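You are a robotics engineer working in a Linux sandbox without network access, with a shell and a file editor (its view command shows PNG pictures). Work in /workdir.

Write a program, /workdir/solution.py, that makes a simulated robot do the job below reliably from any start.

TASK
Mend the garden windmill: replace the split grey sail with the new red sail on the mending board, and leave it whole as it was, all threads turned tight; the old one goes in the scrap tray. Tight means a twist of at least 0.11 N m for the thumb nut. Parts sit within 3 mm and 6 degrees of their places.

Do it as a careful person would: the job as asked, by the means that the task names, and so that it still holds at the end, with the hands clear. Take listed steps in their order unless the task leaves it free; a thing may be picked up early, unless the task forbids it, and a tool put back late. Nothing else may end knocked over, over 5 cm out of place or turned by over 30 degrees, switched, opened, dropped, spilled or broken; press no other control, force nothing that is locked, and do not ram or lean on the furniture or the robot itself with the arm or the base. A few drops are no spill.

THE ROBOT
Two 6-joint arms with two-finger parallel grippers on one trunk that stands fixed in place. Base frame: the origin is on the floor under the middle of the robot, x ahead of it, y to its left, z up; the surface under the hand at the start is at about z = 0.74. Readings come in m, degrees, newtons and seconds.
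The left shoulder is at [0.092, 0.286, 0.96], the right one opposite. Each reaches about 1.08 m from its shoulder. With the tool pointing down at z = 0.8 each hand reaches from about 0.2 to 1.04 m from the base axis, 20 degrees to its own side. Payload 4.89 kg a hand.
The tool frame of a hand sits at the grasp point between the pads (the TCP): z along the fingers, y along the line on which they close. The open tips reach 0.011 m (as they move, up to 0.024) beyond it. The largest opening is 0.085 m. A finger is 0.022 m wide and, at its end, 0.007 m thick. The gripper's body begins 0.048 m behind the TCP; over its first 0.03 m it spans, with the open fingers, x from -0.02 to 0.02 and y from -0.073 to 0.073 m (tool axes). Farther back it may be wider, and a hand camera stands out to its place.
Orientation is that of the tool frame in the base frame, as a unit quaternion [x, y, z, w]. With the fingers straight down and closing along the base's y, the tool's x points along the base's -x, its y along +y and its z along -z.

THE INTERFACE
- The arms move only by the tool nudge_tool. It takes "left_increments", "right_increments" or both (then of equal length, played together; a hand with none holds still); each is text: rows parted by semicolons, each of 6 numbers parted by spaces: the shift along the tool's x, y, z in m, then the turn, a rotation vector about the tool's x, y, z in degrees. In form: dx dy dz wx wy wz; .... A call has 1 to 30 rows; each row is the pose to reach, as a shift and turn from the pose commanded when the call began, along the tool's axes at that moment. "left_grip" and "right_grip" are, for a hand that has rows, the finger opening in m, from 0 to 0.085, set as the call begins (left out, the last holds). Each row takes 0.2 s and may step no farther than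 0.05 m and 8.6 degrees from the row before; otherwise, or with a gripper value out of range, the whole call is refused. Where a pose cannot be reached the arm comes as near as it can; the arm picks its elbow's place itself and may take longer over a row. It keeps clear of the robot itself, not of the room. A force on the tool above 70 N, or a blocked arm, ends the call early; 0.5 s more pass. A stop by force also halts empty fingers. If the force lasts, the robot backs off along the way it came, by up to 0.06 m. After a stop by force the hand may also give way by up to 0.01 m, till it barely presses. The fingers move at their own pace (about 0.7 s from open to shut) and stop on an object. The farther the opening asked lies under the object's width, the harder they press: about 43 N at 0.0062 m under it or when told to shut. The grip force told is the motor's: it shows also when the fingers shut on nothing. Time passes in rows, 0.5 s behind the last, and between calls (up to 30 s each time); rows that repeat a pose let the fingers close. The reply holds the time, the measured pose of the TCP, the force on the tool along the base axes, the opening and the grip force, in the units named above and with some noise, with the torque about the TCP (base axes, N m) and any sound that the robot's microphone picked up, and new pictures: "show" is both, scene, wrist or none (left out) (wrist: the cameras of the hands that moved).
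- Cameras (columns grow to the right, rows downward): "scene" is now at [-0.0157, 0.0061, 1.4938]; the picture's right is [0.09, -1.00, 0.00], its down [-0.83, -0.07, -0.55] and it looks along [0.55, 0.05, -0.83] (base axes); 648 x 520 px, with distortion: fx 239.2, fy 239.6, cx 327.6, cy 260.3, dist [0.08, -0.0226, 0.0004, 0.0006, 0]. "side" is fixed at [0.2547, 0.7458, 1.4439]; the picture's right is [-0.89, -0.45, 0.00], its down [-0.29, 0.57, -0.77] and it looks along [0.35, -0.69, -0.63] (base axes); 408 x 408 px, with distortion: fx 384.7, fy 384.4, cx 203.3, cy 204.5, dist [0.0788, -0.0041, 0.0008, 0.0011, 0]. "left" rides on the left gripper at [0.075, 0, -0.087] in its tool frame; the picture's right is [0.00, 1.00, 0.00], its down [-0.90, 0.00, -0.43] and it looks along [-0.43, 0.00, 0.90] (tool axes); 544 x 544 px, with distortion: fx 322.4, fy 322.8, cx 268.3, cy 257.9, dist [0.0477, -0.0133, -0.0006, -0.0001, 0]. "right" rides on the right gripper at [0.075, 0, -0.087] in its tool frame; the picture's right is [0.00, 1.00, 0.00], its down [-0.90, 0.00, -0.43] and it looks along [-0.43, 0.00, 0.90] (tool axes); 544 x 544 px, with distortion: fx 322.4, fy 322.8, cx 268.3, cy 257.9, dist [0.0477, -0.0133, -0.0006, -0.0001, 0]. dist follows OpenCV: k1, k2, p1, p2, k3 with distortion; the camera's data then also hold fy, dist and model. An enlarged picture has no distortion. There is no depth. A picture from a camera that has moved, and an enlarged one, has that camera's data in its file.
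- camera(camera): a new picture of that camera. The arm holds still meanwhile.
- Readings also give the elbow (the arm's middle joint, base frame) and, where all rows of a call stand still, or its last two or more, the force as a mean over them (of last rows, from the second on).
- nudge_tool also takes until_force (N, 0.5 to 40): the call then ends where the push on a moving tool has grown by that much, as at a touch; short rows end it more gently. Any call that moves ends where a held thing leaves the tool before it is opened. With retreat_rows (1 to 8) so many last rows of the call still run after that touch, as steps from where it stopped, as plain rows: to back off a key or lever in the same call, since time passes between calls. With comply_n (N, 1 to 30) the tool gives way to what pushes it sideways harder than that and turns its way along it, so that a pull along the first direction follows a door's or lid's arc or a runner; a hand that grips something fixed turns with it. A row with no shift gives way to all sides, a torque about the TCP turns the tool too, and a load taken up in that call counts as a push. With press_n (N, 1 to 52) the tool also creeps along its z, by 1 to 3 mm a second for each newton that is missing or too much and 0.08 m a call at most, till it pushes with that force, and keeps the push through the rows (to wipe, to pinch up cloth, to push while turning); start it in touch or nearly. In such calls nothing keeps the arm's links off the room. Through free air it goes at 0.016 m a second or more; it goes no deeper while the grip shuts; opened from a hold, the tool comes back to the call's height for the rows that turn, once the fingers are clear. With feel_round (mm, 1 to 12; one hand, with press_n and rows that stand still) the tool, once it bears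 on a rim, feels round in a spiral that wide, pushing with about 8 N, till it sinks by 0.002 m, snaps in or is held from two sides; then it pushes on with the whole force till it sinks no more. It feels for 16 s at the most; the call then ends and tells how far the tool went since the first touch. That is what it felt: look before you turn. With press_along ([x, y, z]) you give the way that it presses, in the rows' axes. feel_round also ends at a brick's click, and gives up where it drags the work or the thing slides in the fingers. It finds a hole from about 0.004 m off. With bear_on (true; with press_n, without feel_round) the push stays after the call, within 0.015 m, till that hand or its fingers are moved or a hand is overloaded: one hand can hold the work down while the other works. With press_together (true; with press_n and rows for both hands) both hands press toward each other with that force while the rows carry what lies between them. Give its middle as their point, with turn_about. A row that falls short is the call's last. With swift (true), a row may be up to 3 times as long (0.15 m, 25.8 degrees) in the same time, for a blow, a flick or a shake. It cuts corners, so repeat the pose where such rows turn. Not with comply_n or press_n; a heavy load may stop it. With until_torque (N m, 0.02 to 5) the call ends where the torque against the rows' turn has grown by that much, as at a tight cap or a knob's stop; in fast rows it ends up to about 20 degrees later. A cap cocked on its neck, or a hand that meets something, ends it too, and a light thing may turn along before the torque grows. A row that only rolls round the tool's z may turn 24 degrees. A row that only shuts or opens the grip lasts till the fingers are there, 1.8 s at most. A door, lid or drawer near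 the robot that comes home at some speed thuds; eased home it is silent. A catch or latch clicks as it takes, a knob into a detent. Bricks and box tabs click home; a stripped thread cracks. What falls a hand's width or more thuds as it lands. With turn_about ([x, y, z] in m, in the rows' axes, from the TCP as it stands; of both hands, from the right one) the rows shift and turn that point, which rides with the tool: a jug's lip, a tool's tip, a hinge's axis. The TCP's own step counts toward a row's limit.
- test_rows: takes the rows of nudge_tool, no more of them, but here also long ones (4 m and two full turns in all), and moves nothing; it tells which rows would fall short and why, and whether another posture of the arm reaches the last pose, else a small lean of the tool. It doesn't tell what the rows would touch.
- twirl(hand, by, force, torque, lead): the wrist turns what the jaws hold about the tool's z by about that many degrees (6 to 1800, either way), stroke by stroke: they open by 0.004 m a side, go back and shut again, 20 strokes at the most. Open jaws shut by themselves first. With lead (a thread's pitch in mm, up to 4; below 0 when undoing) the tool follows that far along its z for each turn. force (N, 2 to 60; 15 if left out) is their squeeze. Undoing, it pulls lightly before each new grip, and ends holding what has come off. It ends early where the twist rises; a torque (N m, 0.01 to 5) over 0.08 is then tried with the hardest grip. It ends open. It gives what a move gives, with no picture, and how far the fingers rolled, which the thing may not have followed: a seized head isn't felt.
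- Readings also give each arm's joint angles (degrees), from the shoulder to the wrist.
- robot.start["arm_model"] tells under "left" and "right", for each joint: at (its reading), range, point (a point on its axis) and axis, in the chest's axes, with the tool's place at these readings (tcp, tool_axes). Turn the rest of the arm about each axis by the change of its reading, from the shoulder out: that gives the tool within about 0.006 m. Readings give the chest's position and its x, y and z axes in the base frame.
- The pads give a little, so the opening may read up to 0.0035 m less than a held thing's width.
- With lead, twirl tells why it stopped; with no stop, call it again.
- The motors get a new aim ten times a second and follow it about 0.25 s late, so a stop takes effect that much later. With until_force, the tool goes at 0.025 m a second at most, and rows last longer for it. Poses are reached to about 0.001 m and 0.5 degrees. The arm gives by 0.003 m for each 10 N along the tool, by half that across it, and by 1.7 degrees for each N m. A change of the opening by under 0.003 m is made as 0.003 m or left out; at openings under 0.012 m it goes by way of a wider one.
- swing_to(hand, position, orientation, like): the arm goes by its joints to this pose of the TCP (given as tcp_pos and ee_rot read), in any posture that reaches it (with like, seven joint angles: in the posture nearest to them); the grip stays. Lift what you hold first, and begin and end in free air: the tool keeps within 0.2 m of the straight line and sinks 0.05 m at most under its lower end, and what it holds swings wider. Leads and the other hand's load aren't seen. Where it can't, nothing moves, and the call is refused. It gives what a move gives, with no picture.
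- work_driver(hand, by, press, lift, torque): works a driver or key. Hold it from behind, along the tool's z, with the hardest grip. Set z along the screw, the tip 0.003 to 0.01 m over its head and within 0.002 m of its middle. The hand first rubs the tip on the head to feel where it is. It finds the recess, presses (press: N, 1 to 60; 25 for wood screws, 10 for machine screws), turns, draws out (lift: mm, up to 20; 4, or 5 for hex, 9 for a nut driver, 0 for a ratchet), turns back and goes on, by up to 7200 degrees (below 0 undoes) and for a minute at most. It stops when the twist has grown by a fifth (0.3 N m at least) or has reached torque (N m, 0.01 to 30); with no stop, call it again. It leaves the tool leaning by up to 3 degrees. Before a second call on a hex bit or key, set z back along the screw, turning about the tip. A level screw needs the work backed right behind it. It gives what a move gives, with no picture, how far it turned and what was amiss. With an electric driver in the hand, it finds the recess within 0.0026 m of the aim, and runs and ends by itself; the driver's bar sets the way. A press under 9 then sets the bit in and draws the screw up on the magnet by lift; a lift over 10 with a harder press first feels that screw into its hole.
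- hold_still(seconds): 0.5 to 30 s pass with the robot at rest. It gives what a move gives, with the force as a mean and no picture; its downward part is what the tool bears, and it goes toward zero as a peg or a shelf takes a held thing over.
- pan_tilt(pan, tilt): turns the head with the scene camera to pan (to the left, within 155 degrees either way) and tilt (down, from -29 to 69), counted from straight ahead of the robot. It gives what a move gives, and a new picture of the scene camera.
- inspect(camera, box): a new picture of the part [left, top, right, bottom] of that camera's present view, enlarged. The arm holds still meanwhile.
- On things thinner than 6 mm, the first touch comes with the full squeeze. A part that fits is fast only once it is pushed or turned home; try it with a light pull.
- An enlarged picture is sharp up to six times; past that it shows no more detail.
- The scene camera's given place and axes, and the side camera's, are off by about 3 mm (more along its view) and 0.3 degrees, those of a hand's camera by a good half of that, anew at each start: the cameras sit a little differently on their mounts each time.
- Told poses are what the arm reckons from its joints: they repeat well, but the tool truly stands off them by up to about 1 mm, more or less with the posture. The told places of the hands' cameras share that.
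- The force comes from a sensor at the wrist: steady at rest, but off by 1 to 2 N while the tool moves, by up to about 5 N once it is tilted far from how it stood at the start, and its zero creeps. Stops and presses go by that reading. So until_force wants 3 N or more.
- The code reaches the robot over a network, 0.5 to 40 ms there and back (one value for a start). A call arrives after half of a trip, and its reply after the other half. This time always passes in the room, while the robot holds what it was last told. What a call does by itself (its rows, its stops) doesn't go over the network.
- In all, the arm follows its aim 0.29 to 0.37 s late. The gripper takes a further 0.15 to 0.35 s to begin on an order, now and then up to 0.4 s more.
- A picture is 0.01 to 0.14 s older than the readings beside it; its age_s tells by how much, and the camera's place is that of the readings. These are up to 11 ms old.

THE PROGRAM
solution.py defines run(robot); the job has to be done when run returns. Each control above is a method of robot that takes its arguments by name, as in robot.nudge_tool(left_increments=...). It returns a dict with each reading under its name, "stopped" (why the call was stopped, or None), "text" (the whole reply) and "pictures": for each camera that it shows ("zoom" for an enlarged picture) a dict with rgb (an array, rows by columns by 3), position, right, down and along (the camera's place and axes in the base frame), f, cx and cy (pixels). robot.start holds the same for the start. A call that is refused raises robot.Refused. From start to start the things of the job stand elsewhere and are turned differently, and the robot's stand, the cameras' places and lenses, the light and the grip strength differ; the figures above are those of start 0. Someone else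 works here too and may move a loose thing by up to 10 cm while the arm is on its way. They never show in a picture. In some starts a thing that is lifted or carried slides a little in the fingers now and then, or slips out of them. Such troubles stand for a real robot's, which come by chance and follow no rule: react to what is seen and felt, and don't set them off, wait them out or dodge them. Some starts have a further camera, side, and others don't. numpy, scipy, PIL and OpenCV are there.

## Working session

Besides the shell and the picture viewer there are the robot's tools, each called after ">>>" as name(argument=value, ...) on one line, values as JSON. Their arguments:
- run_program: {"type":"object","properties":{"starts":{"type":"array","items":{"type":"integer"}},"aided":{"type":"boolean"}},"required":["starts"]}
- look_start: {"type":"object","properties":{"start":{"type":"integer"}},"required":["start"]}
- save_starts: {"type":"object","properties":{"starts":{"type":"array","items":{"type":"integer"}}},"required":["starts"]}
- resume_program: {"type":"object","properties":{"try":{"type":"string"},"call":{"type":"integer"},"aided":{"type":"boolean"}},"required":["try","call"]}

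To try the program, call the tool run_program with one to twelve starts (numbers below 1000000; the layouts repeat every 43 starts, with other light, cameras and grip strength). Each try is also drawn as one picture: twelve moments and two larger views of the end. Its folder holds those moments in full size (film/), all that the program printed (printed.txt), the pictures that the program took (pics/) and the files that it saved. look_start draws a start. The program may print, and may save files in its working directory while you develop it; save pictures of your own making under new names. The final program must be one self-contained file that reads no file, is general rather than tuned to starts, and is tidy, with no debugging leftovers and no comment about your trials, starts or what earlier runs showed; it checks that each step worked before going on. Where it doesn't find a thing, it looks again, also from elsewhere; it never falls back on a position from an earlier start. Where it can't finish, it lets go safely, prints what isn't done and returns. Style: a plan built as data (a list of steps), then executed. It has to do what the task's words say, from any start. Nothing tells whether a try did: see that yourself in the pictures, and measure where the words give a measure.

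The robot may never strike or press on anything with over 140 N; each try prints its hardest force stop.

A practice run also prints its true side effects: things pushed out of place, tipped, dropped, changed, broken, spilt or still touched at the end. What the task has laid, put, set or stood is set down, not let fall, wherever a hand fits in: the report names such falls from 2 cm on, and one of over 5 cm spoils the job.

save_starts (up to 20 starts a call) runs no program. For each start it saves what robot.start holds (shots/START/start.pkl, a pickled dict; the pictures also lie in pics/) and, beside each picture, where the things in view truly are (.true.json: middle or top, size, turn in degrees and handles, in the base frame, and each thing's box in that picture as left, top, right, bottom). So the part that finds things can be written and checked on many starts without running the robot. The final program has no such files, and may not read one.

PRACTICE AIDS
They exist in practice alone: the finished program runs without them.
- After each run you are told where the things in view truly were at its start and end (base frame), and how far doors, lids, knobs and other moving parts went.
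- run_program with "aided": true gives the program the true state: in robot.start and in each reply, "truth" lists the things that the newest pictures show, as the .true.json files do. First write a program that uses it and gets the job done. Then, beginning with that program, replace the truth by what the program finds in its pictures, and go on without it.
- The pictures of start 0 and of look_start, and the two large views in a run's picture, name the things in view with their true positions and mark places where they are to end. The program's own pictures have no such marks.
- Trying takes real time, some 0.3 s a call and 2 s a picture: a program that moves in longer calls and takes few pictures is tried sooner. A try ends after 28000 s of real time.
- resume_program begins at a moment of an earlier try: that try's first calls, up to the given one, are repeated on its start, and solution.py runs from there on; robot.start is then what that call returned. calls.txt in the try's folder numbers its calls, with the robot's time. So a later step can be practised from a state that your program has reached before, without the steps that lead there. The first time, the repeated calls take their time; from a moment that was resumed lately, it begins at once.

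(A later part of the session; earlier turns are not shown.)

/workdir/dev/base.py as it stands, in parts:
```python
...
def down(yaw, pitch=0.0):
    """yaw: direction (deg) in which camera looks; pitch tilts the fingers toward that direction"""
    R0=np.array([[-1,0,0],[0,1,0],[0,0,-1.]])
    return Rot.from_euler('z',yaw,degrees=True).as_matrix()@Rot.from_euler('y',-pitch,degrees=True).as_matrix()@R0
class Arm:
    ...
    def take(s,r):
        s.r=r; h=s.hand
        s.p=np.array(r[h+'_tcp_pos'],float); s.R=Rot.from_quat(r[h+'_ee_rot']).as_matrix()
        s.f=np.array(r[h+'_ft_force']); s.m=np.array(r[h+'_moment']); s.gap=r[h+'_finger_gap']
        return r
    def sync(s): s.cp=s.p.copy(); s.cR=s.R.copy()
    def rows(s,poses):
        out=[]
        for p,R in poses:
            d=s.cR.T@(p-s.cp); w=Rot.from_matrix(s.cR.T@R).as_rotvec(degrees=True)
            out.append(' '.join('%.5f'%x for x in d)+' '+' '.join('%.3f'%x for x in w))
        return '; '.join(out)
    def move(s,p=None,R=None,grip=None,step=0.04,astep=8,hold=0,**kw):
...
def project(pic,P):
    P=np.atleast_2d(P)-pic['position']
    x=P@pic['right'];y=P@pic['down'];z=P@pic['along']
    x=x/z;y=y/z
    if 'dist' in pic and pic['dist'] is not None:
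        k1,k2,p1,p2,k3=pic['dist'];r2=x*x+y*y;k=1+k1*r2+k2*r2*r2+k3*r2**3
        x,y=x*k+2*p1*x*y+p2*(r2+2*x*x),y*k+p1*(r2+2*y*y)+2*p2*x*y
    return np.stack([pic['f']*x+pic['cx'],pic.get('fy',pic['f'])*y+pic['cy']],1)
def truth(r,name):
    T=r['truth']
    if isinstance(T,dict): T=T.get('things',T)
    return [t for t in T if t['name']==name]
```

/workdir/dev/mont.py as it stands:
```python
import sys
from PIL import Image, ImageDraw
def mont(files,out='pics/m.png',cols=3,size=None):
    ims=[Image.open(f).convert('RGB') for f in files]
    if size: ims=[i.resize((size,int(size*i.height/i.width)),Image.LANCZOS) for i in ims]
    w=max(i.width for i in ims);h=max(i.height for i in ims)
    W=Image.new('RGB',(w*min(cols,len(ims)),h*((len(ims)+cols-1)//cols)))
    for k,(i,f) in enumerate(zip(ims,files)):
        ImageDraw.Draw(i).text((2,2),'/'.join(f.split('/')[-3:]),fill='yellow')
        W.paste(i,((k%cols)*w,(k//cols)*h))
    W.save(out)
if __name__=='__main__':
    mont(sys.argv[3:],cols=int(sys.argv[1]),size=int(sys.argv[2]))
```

View /workdir/pics/m.png

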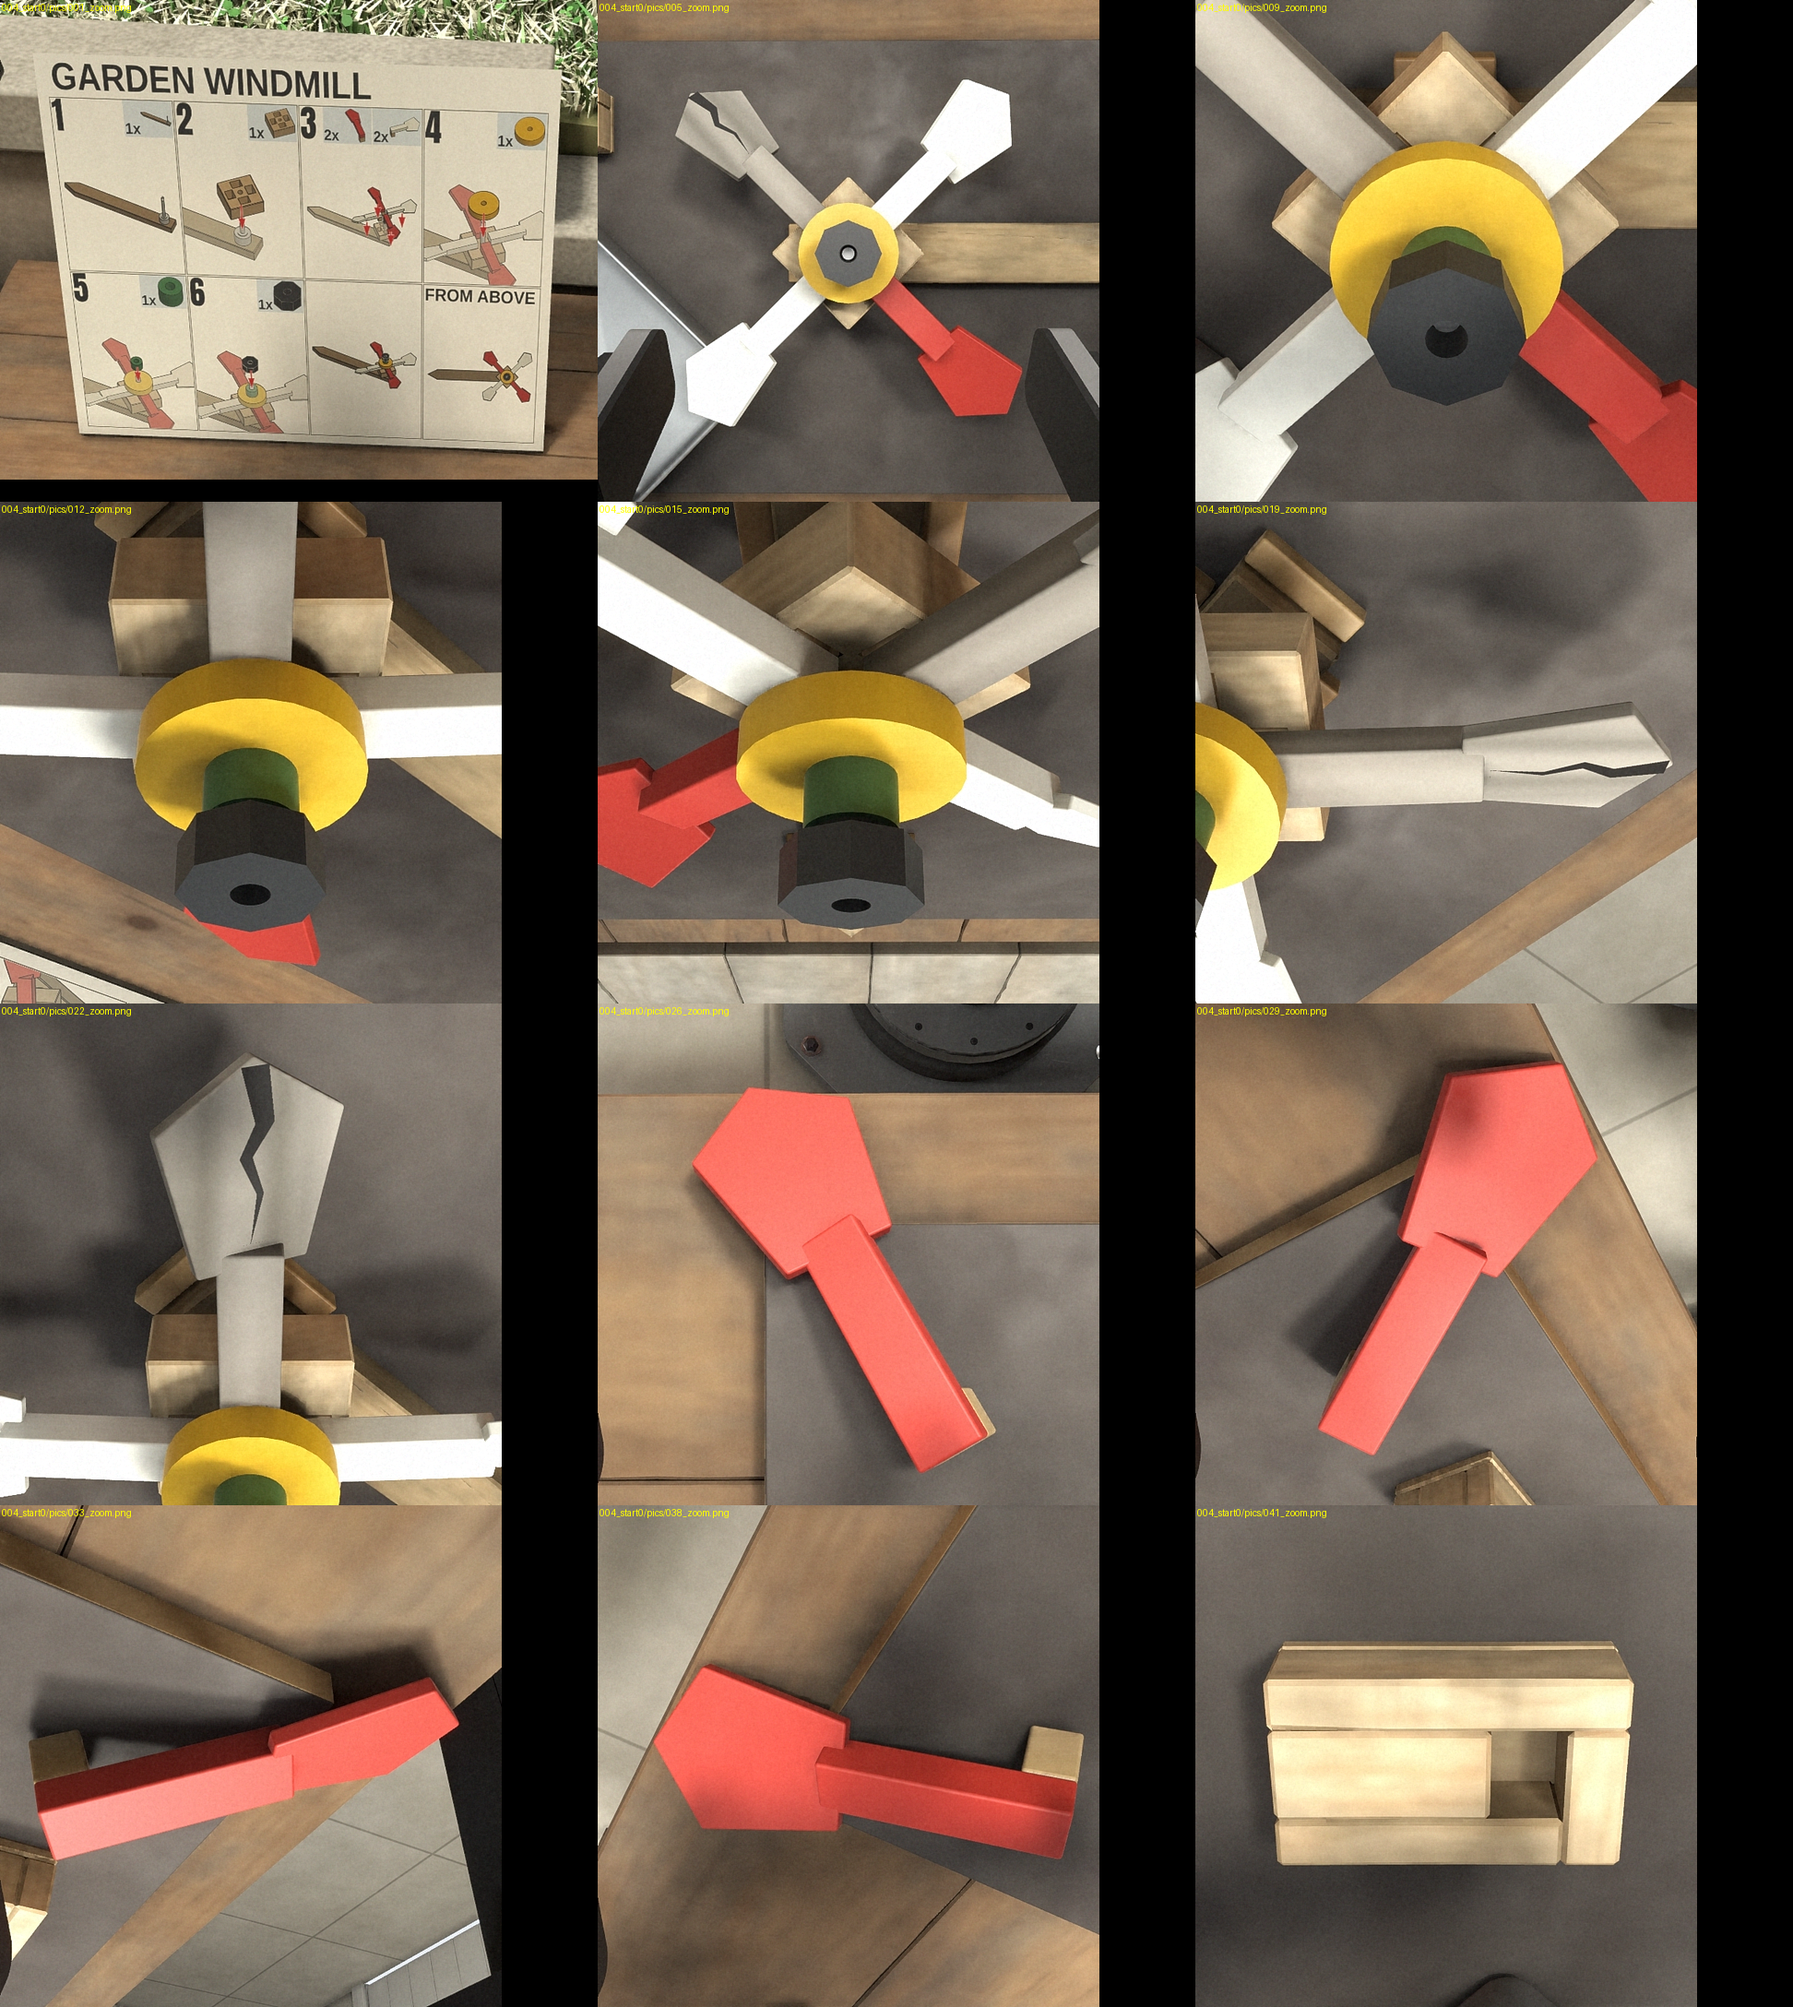

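```bash
cd /workdir; cat >> dev/base.py <<'E'
class Kin:
    def __init__(s,start,hand):
        m=start['arm_model'][hand]
        s.C=np.array(start['chest axes'],float).T; s.c=np.array(start['chest position'],float)
        s.idx=[i for i,r in enumerate(m['range']) if r[1]>r[0]]
        s.at=np.array(m['at'])[s.idx]; s.rng=np.array(m['range'])[s.idx]
        s.pt=np.array(m['point'])[s.idx]@s.C.T+s.c; s.ax=np.array(m['axis'])[s.idx]@s.C.T
        s.ax/=np.linalg.norm(s.ax,axis=1)[:,None]
        s.tcp=s.C@np.array(m['tcp'])+s.c; s.R=Rot.from_matrix(s.C@np.array(m['tool_axes']).T).as_matrix()
    def fk(s,q):
        R=np.eye(3);t=np.zeros(3);P=[];A=[]
        for i in range(6):
            P.append(R@s.pt[i]+t);A.append(R@s.ax[i])
            Ri=cv2.Rodrigues(s.ax[i]*math.radians(q[i]-s.at[i]))[0]
            t=t+R@(s.pt[i]-Ri@s.pt[i]);R=R@Ri
        return R@s.tcp+t,R@s.R,np.array(P),np.array(A)
    def ik(s,p,R,q):
        q=np.array(q,float)
        for it in range(60):
            p1,R1,P,A=s.fk(q)
            e=np.r_[p-p1,0.3*cv2.Rodrigues(R@R1.T)[0].ravel()]
            if np.linalg.norm(e)<2e-4: return q
            J=np.vstack([np.cross(A,p1-P).T,0.3*A.T])
            dq=np.degrees(J.T@np.linalg.solve(J@J.T+1e-4*np.eye(6),e))
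            q+=dq*min(1,20/np.abs(dq).max())
        return None
E
cat > /tmp/t.py <<'E'
exec(open('dev/base.py').read())
st=pickle.load(open('shots/0/start.pkl','rb'))
np.set_printoptions(precision=3,suppress=True)
for hand in ('left','right'):
    K=Kin(st,hand)
    print(K.fk(K.at)[2])
    for p in ([0.71,0.17,0.86],[0.71,0.17,1.0],[0.67,0.13,0.82],[0.67,0.13,1.0],[0.71,-0.03,0.86],[0.71,-0.03,1.05],[0.51,0.17,0.86],[0.8,-0.275,0.78],[0.65,-0.29,0.76],[0.37,-0.15,0.76],[0.42,-0.3,0.76],[0.42,0.4,0.76],[0.8,0.4,0.76]):
        print(hand,p,K.ik(np.array(p),down(0),K.at))
E
python3 /tmp/t.py
cat > dev/e2.py <<'E'
def run(robot):
    L=Arm(robot,'left');A=Arm(robot,'right')
    hub=np.array(truth(robot.start,'windmill hub')[0]['centre'])
    log=[]
    def show(r):
        print(r['text']); 
    def shot(arm,t,size):
        r=robot.camera(camera=arm.hand); pic=r['pictures'][arm.hand]; log.append((pic,r.get('truth')))
        d=(t-pic['position'])@pic['along']
        u=project(pic,t)[0]; h=size/d*322/2
        r=robot.inspect(camera=arm.hand,box=[int(u[0]-h),int(u[1]-h),int(u[0]+h),int(u[1]+h)]); log.append((r['pictures']['zoom'],r.get('truth')))
        for n in ('thumb nut','green spacer bead','yellow face disc','windmill hub','split grey sail'):
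            for t in truth(r,n): print('  ',n,t['centre'],t['yaw'],t['tilt'])
    A.move([0.45,-0.3,1.1])
    xy=hub*[1,1,0]
    L.move(xy+[0,0,0.98],down(-22.5),grip=0.045)
    L.move(xy+[0,0,0.854+0.023],step=0.02,hold=2)
    shot(L,xy+[0,0,0.86],0.08)
    for k in range(5):
        r=L.take(robot.twirl(hand='left',by=-360,force=15,lead=-2.0)); L.sync(); show(r); print({k:v for k,v in r.items() if not k.startswith(('left_','right_','chest','text','truth'))})
        shot(L,xy+[0,0,0.86],0.08)
        if 'come off' in r['text'] or 'came off' in r['text']: break
    pickle.dump(log,open('log.pkl','wb'))
E
cat dev/base.py dev/e2.py > solution.py
```

```text
[[0.06  0.42  0.96 ]
 [0.092 0.286 0.96 ]
 [0.128 0.429 1.379]
 [0.508 0.519 1.34 ]
 [0.537 0.396 1.34 ]
 [0.635 0.419 1.24 ]]
left [0.71, 0.17, 0.86] [  9.932  35.687  85.499 121.186  90.      9.935]
left [0.71, 0.17, 1.0] [  9.93   28.387  75.14  103.531  90.      9.934]
left [0.67, 0.13, 0.82] [ 13.973  36.359  91.403 127.762  90.     13.976]
left [0.67, 0.13, 1.0] [ 13.973  25.532  79.443 104.976  90.     13.976]
left [0.71, -0.03, 0.86] [ 24.925  47.668  63.879 111.554  89.999  24.928]
left [0.71, -0.03, 1.05] [24.928 42.565 44.629 87.194 90.    24.931]
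left [0.51, 0.17, 0.86] [ 13.953  15.118 118.03  133.149  90.     13.956]
left [0.8, -0.275, 0.78] None
left [0.65, -0.29, 0.76] [41.921 82.558  9.319 91.884 89.999 41.924]
left [0.37, -0.15, 0.76] [ 49.537  39.128  98.04  137.168  90.     49.54 ]
left [0.42, -0.3, 0.76] [ 53.847  56.17   63.559 119.734  89.999  53.85 ]
left [0.42, 0.4, 0.76] [-18.662  14.243 146.39  160.633  90.    -18.659]
left [0.8, 0.4, 0.76] [ -8.894  48.415  79.313 127.729  90.     -8.891]
[[ 0.06  -0.42   0.96 ]
 [ 0.008 -0.292  0.96 ]
 [ 0.151 -0.376  1.373]
 [ 0.51  -0.231  1.315]
 [ 0.463 -0.113  1.315]
 [ 0.555 -0.075  1.215]]
right [0.71, 0.17, 0.86] [33.464 63.057 34.338 97.393 89.994 33.455]
right [0.71, 0.17, 1.0] None
right [0.67, 0.13, 0.82] [ 32.664  54.513  57.134 111.644  89.994  32.655]
right [0.67, 0.13, 1.0] [32.664 48.519 41.393 89.91  89.994 32.655]
right [0.71, -0.03, 0.86] [ 20.798  43.309  71.926 115.235  89.994  20.789]
right [0.71, -0.03, 1.05] [20.798 36.74  54.499 91.238 89.994 20.789]
right [0.51, 0.17, 0.86] [ 42.275  41.267  75.628 116.892  89.994  42.267]
right [0.8, -0.275, 0.78] [  0.87   48.39   75.769 124.157  89.994   0.861]
right [0.65, -0.29, 0.76] [ -0.366  35.032 106.249 141.28   89.994  -0.375]
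right [0.37, -0.15, 0.76] [ 22.049  18.573 138.388 156.958  89.994  22.041]
right [0.42, -0.3, 0.76] [ -2.215  15.903 143.377 159.277  89.994  -2.224]
right [0.42, 0.4, 0.76] [ 57.702  71.894  31.374 103.266  89.994  57.693]
right [0.8, 0.4, 0.76] None
```

>>> run_program(starts=[0], aided=true)

```text
start 0: the program ran to its end; ended at 208 s after 20 calls; force stops 0; side effects: none; picture: runs/005_start0/film.png
truly, at the start (base frame, m): windmill hub middle [0.51, 0.17, 0.8], turned -45.0 degrees; white sail middle [0.56, 0.119, 0.81], turned -45.0 degrees; red sail middle [0.56, 0.22, 0.81], turned 45.0 degrees; white sail middle [0.46, 0.22, 0.81], turned 135.0 degrees; red sail middle [0.37, -0.146, 0.756], turned -151.0 degrees; yellow face disc middle [0.51, 0.17, 0.831], turned -90.0 degrees; green spacer bead middle [0.51, 0.17, 0.844], turned -90.0 degrees; thumb nut middle [0.51, 0.17, 0.86], turned -90.0 degrees; split grey sail middle [0.46, 0.119, 0.81], turned -135.0 degrees; scrap tray inside top [0.582, 0.004, 0.756], turned -134.0 degrees; scrap tray middle [0.582, 0.004, 0.766], turned -134.0 degrees; windmill stake middle [0.51, 0.315, 0.806], turned -90.0 degrees; windmill leaflet middle [0.873, 0.243, 0.873], turned -88.0 degrees; mending board middle [0.52, 0.17, 0.758], turned -90.0 degrees; purple t-shirt middle [0.465, -0.376, 0.766], its own corners (two of the hem, then the upper outer ends) [[0.377, -0.329, 0.742], [0.493, -0.447, 0.742], [0.512, -0.425, 0.756], [0.443, -0.302, 0.741]], the middle of its top edge [0.572, -0.441, 0.748], 20% lying open
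truly, at the end (base frame, m): windmill hub middle [0.509, 0.174, 0.8], turned -45.0 degrees; white sail middle [0.56, 0.123, 0.811], turned -45.0 degrees; red sail middle [0.56, 0.224, 0.81], turned 45.0 degrees; white sail middle [0.459, 0.224, 0.81], turned 135.0 degrees; red sail middle [0.37, -0.146, 0.756], turned -151.0 degrees; yellow face disc middle [0.509, 0.174, 0.831], turned -90.0 degrees; green spacer bead middle [0.509, 0.174, 0.844], turned -90.0 degrees; thumb nut middle [0.509, 0.174, 0.866], turned -90.0 degrees; split grey sail middle [0.459, 0.123, 0.81], turned -135.0 degrees; scrap tray inside top [0.582, 0.004, 0.756], turned -134.0 degrees; mending board middle [0.52, 0.17, 0.758], turned -90.0 degrees; windmill stake middle [0.509, 0.319, 0.806], turned -90.0 degrees; scrap tray middle [0.582, 0.004, 0.766], turned -134.0 degrees; purple t-shirt middle [0.465, -0.376, 0.766], its own corners (two of the hem, then the upper outer ends) [[0.377, -0.329, 0.742], [0.493, -0.447, 0.742], [0.512, -0.425, 0.756], [0.443, -0.302, 0.741]], the middle of its top edge [0.572, -0.441, 0.748], 20% lying open; windmill leaflet middle [0.873, 0.243, 0.873], turned -88.0 degrees
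1] -90.0 0
   windmill hub [0.509, 0.172, 0.8] -45.0 0
   split grey sail [0.459, 0.121, 0.81] -135.0 2
clock: 168.4
left_tcp_pos: [0.5104, 0.1729, 0.8856]
left_ee_rot: [0.195, 0.981, -0.014, 0.004]
left_ft_force: [1.1, -1.0, 0.6]
left_mean force: [1.26, -0.91, 0.5]
left_moment: [0.13, 0.17, -0.01]
left_finger_gap: 0.0448
left_grasp_force: 0.1
left_joint angles: [12.9, 12.1, 0.0, 117.3, 129.9, 88.4, -9.7]
left_elbow: [0.145, 0.393, 1.376]
right_tcp_pos: [0.4503, -0.3, 1.1001]
right_ee_rot: [0.001, 1.0, 0.001, 0.001]
right_ft_force: [-0.2, 0.9, 0.7]
right_mean force: [-0.29, 1.22, 0.59]
right_moment: [-0.12, -0.04, 0.01]
right_finger_gap: 0.0851
right_grasp_force: 0.1
right_joint angles: [-2.1, -14.4, 0.0, 108.7, 94.4, 89.9, -2.0]
right_elbow: [-0.0449, -0.4089, 1.3722]
chest position: [0.0, -0.0, 0.9599]
chest axes: [[1.0, 0.0, 0.0], [0.0, 1.0, 0.0], [0.0, 0.0, 1.0]]
head pan, tilt: [4.9, 56.5]
fingers rolled: -360.0
strokes: 4
{'stopped': None, 'clock': 168.4, 'head pan, tilt': [4.9, 56.5], 'fingers rolled': -360.0, 'strokes': 4, 'pictures': {}}
   thumb nut [0.509, 0.173, 0.865] -90.0 0
   green spacer bead [0.509, 0.173, 0.844] -90.0 0
   yellow face disc [0.509, 0.173, 0.831] -90.0 0
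   windmill hub [0.509, 0.173, 0.8] -45.0 0
   split grey sail [0.459, 0.122, 0.81] -135.0 2
clock: 208.1
left_tcp_pos: [0.5101, 0.1741, 0.8889]
left_ee_rot: [0.193, 0.981, -0.014, 0.006]
left_ft_force: [1.1, -0.1, 0.1]
left_mean force: [1.24, -0.71, -0.27]
left_moment: [-0.02, 0.16, -0.02]
left_finger_gap: 0.0448
left_grasp_force: 0.1
left_joint angles: [12.8, 11.6, 0.0, 117.4, 129.8, 88.5, -9.5]
left_elbow: [0.142, 0.394, 1.3759]
right_tcp_pos: [0.4503, -0.3, 1.1001]
right_ee_rot: [0.001, 1.0, 0.001, 0.001]
right_ft_force: [-0.3, 1.0, 0.5]
right_mean force: [-0.29, 1.13, 0.58]
right_moment: [-0.15, -0.05, 0.01]
right_finger_gap: 0.0851
right_grasp_force: 0.0
right_joint angles: [-2.1, -14.4, 0.0, 108.7, 94.4, 89.9, -2.0]
right_elbow: [-0.0449, -0.4089, 1.3722]
chest position: [0.0, -0.0, 0.9599]
chest axes: [[1.0, 0.0, 0.0], [0.0, 1.0, 0.0], [0.0, 0.0, 1.0]]
head pan, tilt: [4.9, 56.5]
fingers rolled: -360.0
strokes: 4
{'stopped': None, 'clock': 208.1, 'head pan, tilt': [4.9, 56.5], 'fingers rolled': -360.0, 'strokes': 4, 'pictures': {}}
   thumb nut [0.509, 0.174, 0.866] -90.0 0
   green spacer bead [0.509, 0.174, 0.844] -90.0 0
   yellow face disc [0.509, 0.174, 0.831] -90.0 0
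   windmill hub [0.509, 0.174, 0.8] -45.0 0
   split grey sail [0.459, 0.123, 0.81] -135.0 2
```

```bash
cd /workdir; grep -v -E "^right_|^chest|^head|elbow" runs/005_start0/printed.txt; python3 dev/mont.py 4 480 runs/005_start0/pics/0[0-9][1-9]_*.png runs/005_start0/pics/0[1-9]0_*.png
```

```text
   thumb nut [0.51, 0.17, 0.86] -90.0 0
   green spacer bead [0.51, 0.17, 0.844] -90.0 0
   yellow face disc [0.51, 0.17, 0.831] -90.0 0
   windmill hub [0.51, 0.17, 0.8] -45.0 0
   split grey sail [0.46, 0.119, 0.81] -135.0 3
clock: 53.4
left_tcp_pos: [0.51, 0.1708, 0.8798]
left_ee_rot: [0.199, 0.98, -0.002, -0.001]
left_ft_force: [0.9, -0.5, 0.8]
left_mean force: [0.87, -0.3, 0.31]
left_moment: [0.06, 0.14, 0.0]
left_finger_gap: 0.0444
left_grasp_force: 0.1
left_joint angles: [13.8, 13.1, 0.0, 116.9, 129.9, 89.8, -9.2]
fingers rolled: -360.0
strokes: 5
{'stopped': None, 'clock': 53.4, 'head pan, tilt': [4.9, 56.5], 'fingers rolled': -360.0, 'strokes': 5, 'pictures': {}}
   thumb nut [0.51, 0.171, 0.861] -91.0 0
   green spacer bead [0.51, 0.171, 0.844] -90.0 0
   yellow face disc [0.51, 0.171, 0.831] -90.0 0
   windmill hub [0.51, 0.171, 0.8] -45.0 0
   split grey sail [0.46, 0.12, 0.81] -135.0 2
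clock: 91.3
left_tcp_pos: [0.5099, 0.1705, 0.8814]
left_ee_rot: [0.196, 0.981, -0.008, 0.0]
left_ft_force: [0.3, -0.3, 0.1]
left_mean force: [0.36, -0.39, 0.12]
left_moment: [0.03, 0.04, 0.0]
left_finger_gap: 0.0448
left_grasp_force: 0.0
left_joint angles: [13.5, 12.8, 0.0, 117.0, 129.8, 89.1, -9.2]
fingers rolled: -360.0
strokes: 4
{'stopped': None, 'clock': 91.3, 'head pan, tilt': [4.9, 56.5], 'fingers rolled': -360.0, 'strokes': 4, 'pictures': {}}
   thumb nut [0.509, 0.171, 0.862] -90.0 0
   green spacer bead [0.509, 0.171, 0.844] -90.0 0
   yellow face disc [0.509, 0.171, 0.831] -90.0 0
   windmill hub [0.509, 0.171, 0.8] -45.0 0
   split grey sail [0.459, 0.12, 0.81] -135.0 2
clock: 130.8
left_tcp_pos: [0.5108, 0.1717, 0.8835]
left_ee_rot: [0.196, 0.981, -0.009, 0.003]
left_ft_force: [1.1, -0.2, -0.4]
left_mean force: [0.8, -0.22, -0.14]
left_moment: [0.01, 0.16, -0.01]
left_finger_gap: 0.0448
left_grasp_force: 0.0
left_joint angles: [13.3, 12.5, 0.0, 117.0, 129.9, 89.0, -9.3]
fingers rolled: -360.0
strokes: 4
{'stopped': None, 'clock': 130.8, 'head pan, tilt': [4.9, 56.5], 'fingers rolled': -360.0, 'strokes': 4, 'pictures': {}}
   thumb nut [0.509, 0.172, 0.863] -90.0 0
   green spacer bead [0.509, 0.172, 0.844] -90.0 0
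   yellow face disc [0.509, 0.172, 0.831] -90.0 0
   windmill hub [0.509, 0.172, 0.8] -45.0 0
   split grey sail [0.459, 0.121, 0.81] -135.0 2
clock: 168.4
left_tcp_pos: [0.5104, 0.1729, 0.8856]
left_ee_rot: [0.195, 0.981, -0.014, 0.004]
left_ft_force: [1.1, -1.0, 0.6]
left_mean force: [1.26, -0.91, 0.5]
left_moment: [0.13, 0.17, -0.01]
left_finger_gap: 0.0448
left_grasp_force: 0.1
left_joint angles: [12.9, 12.1, 0.0, 117.3, 129.9, 88.4, -9.7]
fingers rolled: -360.0
strokes: 4
{'stopped': None, 'clock': 168.4, 'head pan, tilt': [4.9, 56.5], 'fingers rolled': -360.0, 'strokes': 4, 'pictures': {}}
   thumb nut [0.509, 0.173, 0.865] -90.0 0
   green spacer bead [0.509, 0.173, 0.844] -90.0 0
   yellow face disc [0.509, 0.173, 0.831] -90.0 0
   windmill hub [0.509, 0.173, 0.8] -45.0 0
   split grey sail [0.459, 0.122, 0.81] -135.0 2
clock: 208.1
left_tcp_pos: [0.5101, 0.1741, 0.8889]
left_ee_rot: [0.193, 0.981, -0.014, 0.006]
left_ft_force: [1.1, -0.1, 0.1]
left_mean force: [1.24, -0.71, -0.27]
left_moment: [-0.02, 0.16, -0.02]
left_finger_gap: 0.0448
left_grasp_force: 0.1
left_joint angles: [12.8, 11.6, 0.0, 117.4, 129.8, 88.5, -9.5]
fingers rolled: -360.0
strokes: 4
{'stopped': None, 'clock': 208.1, 'head pan, tilt': [4.9, 56.5], 'fingers rolled': -360.0, 'strokes': 4, 'pictures': {}}
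   thumb nut [0.509, 0.174, 0.866] -90.0 0
   green spacer bead [0.509, 0.174, 0.844] -90.0 0
   yellow face disc [0.509, 0.174, 0.831] -90.0 0
   windmill hub [0.509, 0.174, 0.8] -45.0 0
   split grey sail [0.459, 0.123, 0.81] -135.0 2
```

View /workdir/pics/m.png

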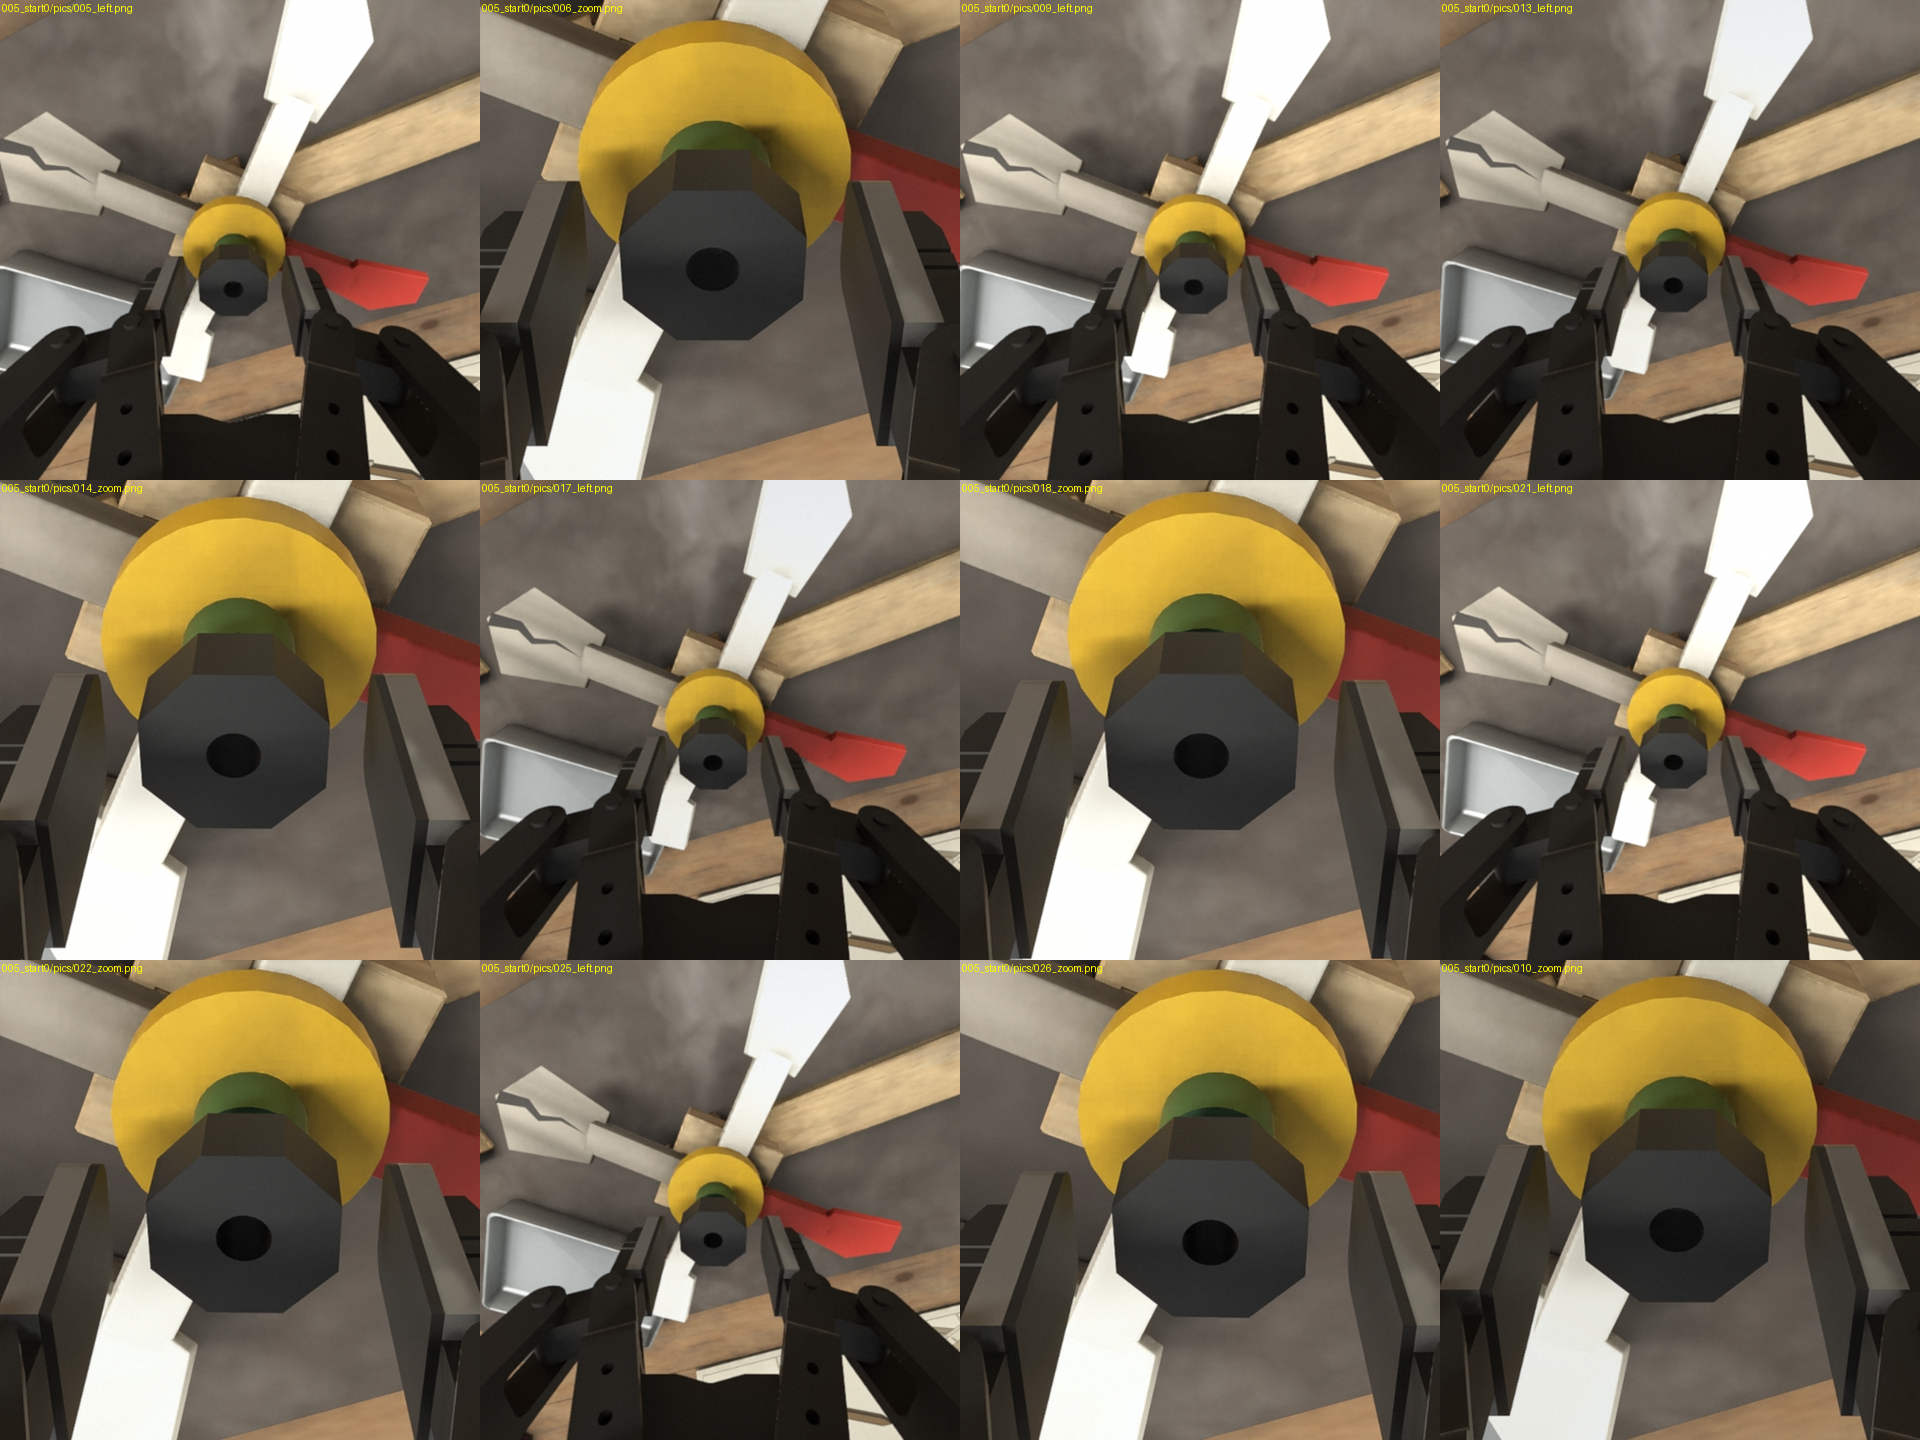

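```bash
cd /workdir; cat >> dev/base.py <<'E'
def Rz(a): return Rot.from_euler('z',a,degrees=True).as_matrix()
def screw(arm,deg,dz,grip=None,step=8.4,**kw):
    """turn about base z (ccw positive) with rise dz"""
    n=max(1,math.ceil(abs(deg)/step)); p0,R0=arm.cp.copy(),arm.cR.copy()
    ks=list(range(1,n+1)); per=int(170//step)
    while ks:
        part,ks=ks[:per],ks[per:]
        poses=[(p0+[0,0,dz*k/n],Rz(deg*k/n)@R0) for k in part]
        a={arm.hand+'_increments':arm.rows(poses)}
        if grip is not None:a[arm.hand+'_grip']=grip
        r=arm.take(arm.robot.nudge_tool(**a,**kw))
        if r['stopped']: print('stopped',r['stopped']); arm.sync(); return r
        arm.cp,arm.cR=poses[-1]
    return r
LOG=[]
def shot(arm,t,size,names=('thumb nut','green spacer bead','yellow face disc','windmill hub','split grey sail'),full=False):
    robot=arm.robot
    if full:
        r=robot.camera(camera=arm.hand); LOG.append((r['pictures'][arm.hand],r.get('truth'),arm.p,arm.R))
    s=robot.start['pictures'].get(arm.hand) or dict(f=322.4,cx=268,cy=258)
    pic=dict(position=arm.p+arm.R@[0.075,0,-0.087],right=arm.R@[0,1,0],down=arm.R@[-0.903,0,-0.43],along=arm.R@[-0.43,0,0.903],f=s['f'],cx=s['cx'],cy=s['cy'])
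    d=(t-pic['position'])@pic['along']
    u=project(pic,t)[0]; h=size/d*322/2
    r=robot.inspect(camera=arm.hand,box=[int(max(0,u[0]-h)),int(max(0,u[1]-h)),int(min(544,u[0]+h)),int(min(544,u[1]+h))]); LOG.append((r['pictures']['zoom'],r.get('truth'),arm.p,arm.R))
    for n in names:
        for t in truth(r,n): print('  ',n,t['centre'],t['yaw'],t['tilt'],end=';')
    print()
    return r
def st(arm,msg=''):
    print(msg,'p',arm.p,'e',np.round((arm.p-arm.cp)*1e3,1),'f',arm.r.get(arm.hand+'_mean force',arm.f),'m',arm.m,'gap',arm.gap,arm.r[arm.hand+'_grasp_force'],'j6',arm.r[arm.hand+'_joint angles'][-1],'t',arm.r['clock'],{k:v for k,v in arm.r.items() if not k.startswith(('left_','right_','chest','text','truth','head','clock','pictures')) and v is not None})
E
cat > dev/e3.py <<'E'
def run(robot):
    L=Arm(robot,'left');A=Arm(robot,'right')
    hub=np.array(truth(robot.start,'windmill hub')[0]['centre'])
    A.move([0.45,-0.3,1.1])
    xy=hub*[1,1,0]
    L.move(xy+[0,0,0.98],down(-112.5),grip=0.042)
    L.move(xy+[0,0,0.854+0.024],step=0.02,hold=2); st(L,'at')
    L.move(grip=0.02,hold=2); st(L,'grip')
    for k in range(10):
        screw(L,1.5,0); st(L,'brk')
    screw(L,270-15,0.00125*0.75); st(L,'turned')
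    for k in range(12):
        L.move(hold=2);st(L,'rest')
        p=L.cp.copy()
        L.move(p+[0,0,0.003],hold=3); st(L,'pull')
        r=shot(L,xy+[0,0,0.85],0.08)
        if k>=5 and truth(r,'thumb nut')[0]['centre'][2]-truth(r,'windmill hub')[0]['centre'][2]>0.0705: break
        L.move(p,hold=1)
        L.move(grip=0.042); 
        screw(L,-270,0,step=22.5); 
        L.move(grip=0.026); st(L,'grip')
        screw(L,270,0.00125*0.75); st(L,'turned')
    L.move(L.cp+[0,0,0.03],hold=2,step=0.01); st(L,'up'); shot(L,xy+[0,0,0.87],0.08)
    pickle.dump(LOG,open('log.pkl','wb'))
E
cat dev/base.py dev/e3.py > solution.py
```

```text
(no output)
```

>>> run_program(starts=[0], aided=true)

```text
start 0: the program ran to its end; ended at 174 s after 101 calls; force stops 0; side effects: mill nut is still touched; picture: runs/006_start0/film.png
truly, at the start (base frame, m): windmill hub middle [0.51, 0.17, 0.8], turned -45.0 degrees; white sail middle [0.56, 0.119, 0.81], turned -45.0 degrees; red sail middle [0.56, 0.22, 0.81], turned 45.0 degrees; white sail middle [0.46, 0.22, 0.81], turned 135.0 degrees; red sail middle [0.37, -0.146, 0.756], turned -151.0 degrees; yellow face disc middle [0.51, 0.17, 0.831], turned -90.0 degrees; green spacer bead middle [0.51, 0.17, 0.844], turned -90.0 degrees; thumb nut middle [0.51, 0.17, 0.86], turned -90.0 degrees; split grey sail middle [0.46, 0.119, 0.81], turned -135.0 degrees; scrap tray inside top [0.582, 0.004, 0.756], turned -134.0 degrees; scrap tray middle [0.582, 0.004, 0.766], turned -134.0 degrees; windmill stake middle [0.51, 0.315, 0.806], turned -90.0 degrees; windmill leaflet middle [0.873, 0.243, 0.873], turned -88.0 degrees; mending board middle [0.52, 0.17, 0.758], turned -90.0 degrees; purple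 t-shirt middle [0.465, -0.376, 0.766], its own corners (two of the hem, then the upper outer ends) [[0.377, -0.329, 0.742], [0.493, -0.447, 0.742], [0.512, -0.425, 0.756], [0.443, -0.302, 0.741]], the middle of its top edge [0.572, -0.441, 0.748], 20% lying open
truly, at the end (base frame, m): windmill hub middle [0.51, 0.17, 0.8], turned -45.0 degrees; white sail middle [0.56, 0.119, 0.811], turned -45.0 degrees; red sail middle [0.56, 0.22, 0.81], turned 45.0 degrees; white sail middle [0.459, 0.22, 0.81], turned 135.0 degrees; red sail middle [0.37, -0.146, 0.756], turned -151.0 degrees; yellow face disc middle [0.509, 0.17, 0.831], turned -90.0 degrees; green spacer bead middle [0.51, 0.17, 0.844], turned -90.0 degrees; thumb nut middle [0.51, 0.17, 0.901], turned -179.0 degrees; split grey sail middle [0.459, 0.12, 0.81], turned -135.0 degrees; scrap tray inside top [0.582, 0.004, 0.756], turned -134.0 degrees; mending board middle [0.52, 0.17, 0.758], turned -90.0 degrees; windmill stake middle [0.51, 0.315, 0.806], turned -90.0 degrees; scrap tray middle [0.582, 0.004, 0.766], turned -134.0 degrees; purple t-shirt middle [0.465, -0.376, 0.766], its own corners (two of the hem, then the upper outer ends) [[0.377, -0.329, 0.742], [0.493, -0.447, 0.742], [0.512, -0.425, 0.756], [0.443, -0.302, 0.741]], the middle of its top edge [0.572, -0.441, 0.748], 20% lying open; windmill leaflet middle [0.873, 0.243, 0.873], turned -88.0 degrees
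indmill hub [0.51, 0.17, 0.802] -45.0 0;   split grey sail [0.459, 0.119, 0.813] -135.0 2;
grip p [0.51   0.1698 0.8857] e [ 0.  -0.2  1.1] f [1.43, 0.07, 0.13] m [-0.02  0.2  -0.01] gap 0.0296 20.6 j6 -98.6 t 144.1 {"left joints allow a turn about the tool's z of": [70.0, -270.0]}
turned p [0.5101 0.1697 0.8866] e [ 0.1 -0.3  1.1] f [ 1.3 -0.4  1.2] m [ 0.05  0.19 -0.02] gap 0.0296 20.8 j6 171.7 t 152.0 {"left joints allow a turn about the tool's z of": [340.0, 0.0]}
rest p [0.5101 0.1696 0.8866] e [ 0.1 -0.4  1.1] f [1.28, -0.32, 1.13] m [ 0.07  0.22 -0.02] gap 0.0296 20.3 j6 171.6 t 153.2 {"left joints allow a turn about the tool's z of": [340.0, 0.0]}
pull p [0.5098 0.1697 0.8888] e [-0.2 -0.3  0.3] f [1.25, -0.26, 0.48] m [ 0.04  0.21 -0.01] gap 0.0296 20.6 j6 171.5 t 154.6 {"left joints allow a turn about the tool's z of": [340.0, 0.0]}
   thumb nut [0.51, 0.17, 0.869] -90.0 0;   green spacer bead [0.509, 0.17, 0.844] -90.0 0;   yellow face disc [0.509, 0.17, 0.831] -90.0 0;   windmill hub [0.51, 0.17, 0.8] -45.0 0;   split grey sail [0.459, 0.12, 0.81] -135.0 2;
grip p [0.5098 0.1699 0.8859] e [-0.2 -0.1  0.4] f [1.46, -0.87, 0.2] m [ 0.12  0.22 -0.02] gap 0.0296 20.7 j6 -98.7 t 161.9 {"left joints allow a turn about the tool's z of": [70.0, -270.0]}
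turned p [0.5098 0.1701 0.887 ] e [-0.2  0.1  0.6] f [ 0.5 -0.7  0.4] m [ 0.09  0.08 -0.01] gap 0.0296 20.5 j6 171.6 t 169.7 {"left joints allow a turn about the tool's z of": [340.0, 0.0]}
rest p [0.5098 0.17   0.8869] e [-0.2  0.   0.5] f [0.52, -0.7, 0.39] m [ 0.06  0.1  -0.01] gap 0.0296 20.9 j6 171.4 t 170.9 {"left joints allow a turn about the tool's z of": [340.0, 0.0]}
pull p [0.5098 0.1701 0.8899] e [-0.2  0.1  0.5] f [0.98, -0.11, 0.77] m [-0.04  0.12 -0.02] gap 0.0296 20.6 j6 171.4 t 172.4 {"left joints allow a turn about the tool's z of": [340.0, 0.0]}
   thumb nut [0.51, 0.17, 0.871] -179.0 0;   green spacer bead [0.51, 0.17, 0.844] -90.0 0;   yellow face disc [0.509, 0.17, 0.831] -90.0 0;   windmill hub [0.51, 0.17, 0.8] -45.0 0;   split grey sail [0.459, 0.12, 0.81] -135.0 2;
up p [0.5096 0.1703 0.9201] e [-0.4  0.3  0.7] f [0.63, -0.69, 0.21] m [ 0.1   0.12 -0.04] gap 0.0296 20.6 j6 171.4 t 174.2 {"left joints allow a turn about the tool's z of": [340.0, 0.0]}
   thumb nut [0.51, 0.17, 0.901] -179.0 0;   green spacer bead [0.51, 0.17, 0.844] -90.0 0;   yellow face disc [0.509, 0.17, 0.831] -90.0 0;   windmill hub [0.51, 0.17, 0.8] -45.0 0;   split grey sail [0.459, 0.12, 0.81] -135.0 2;
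```

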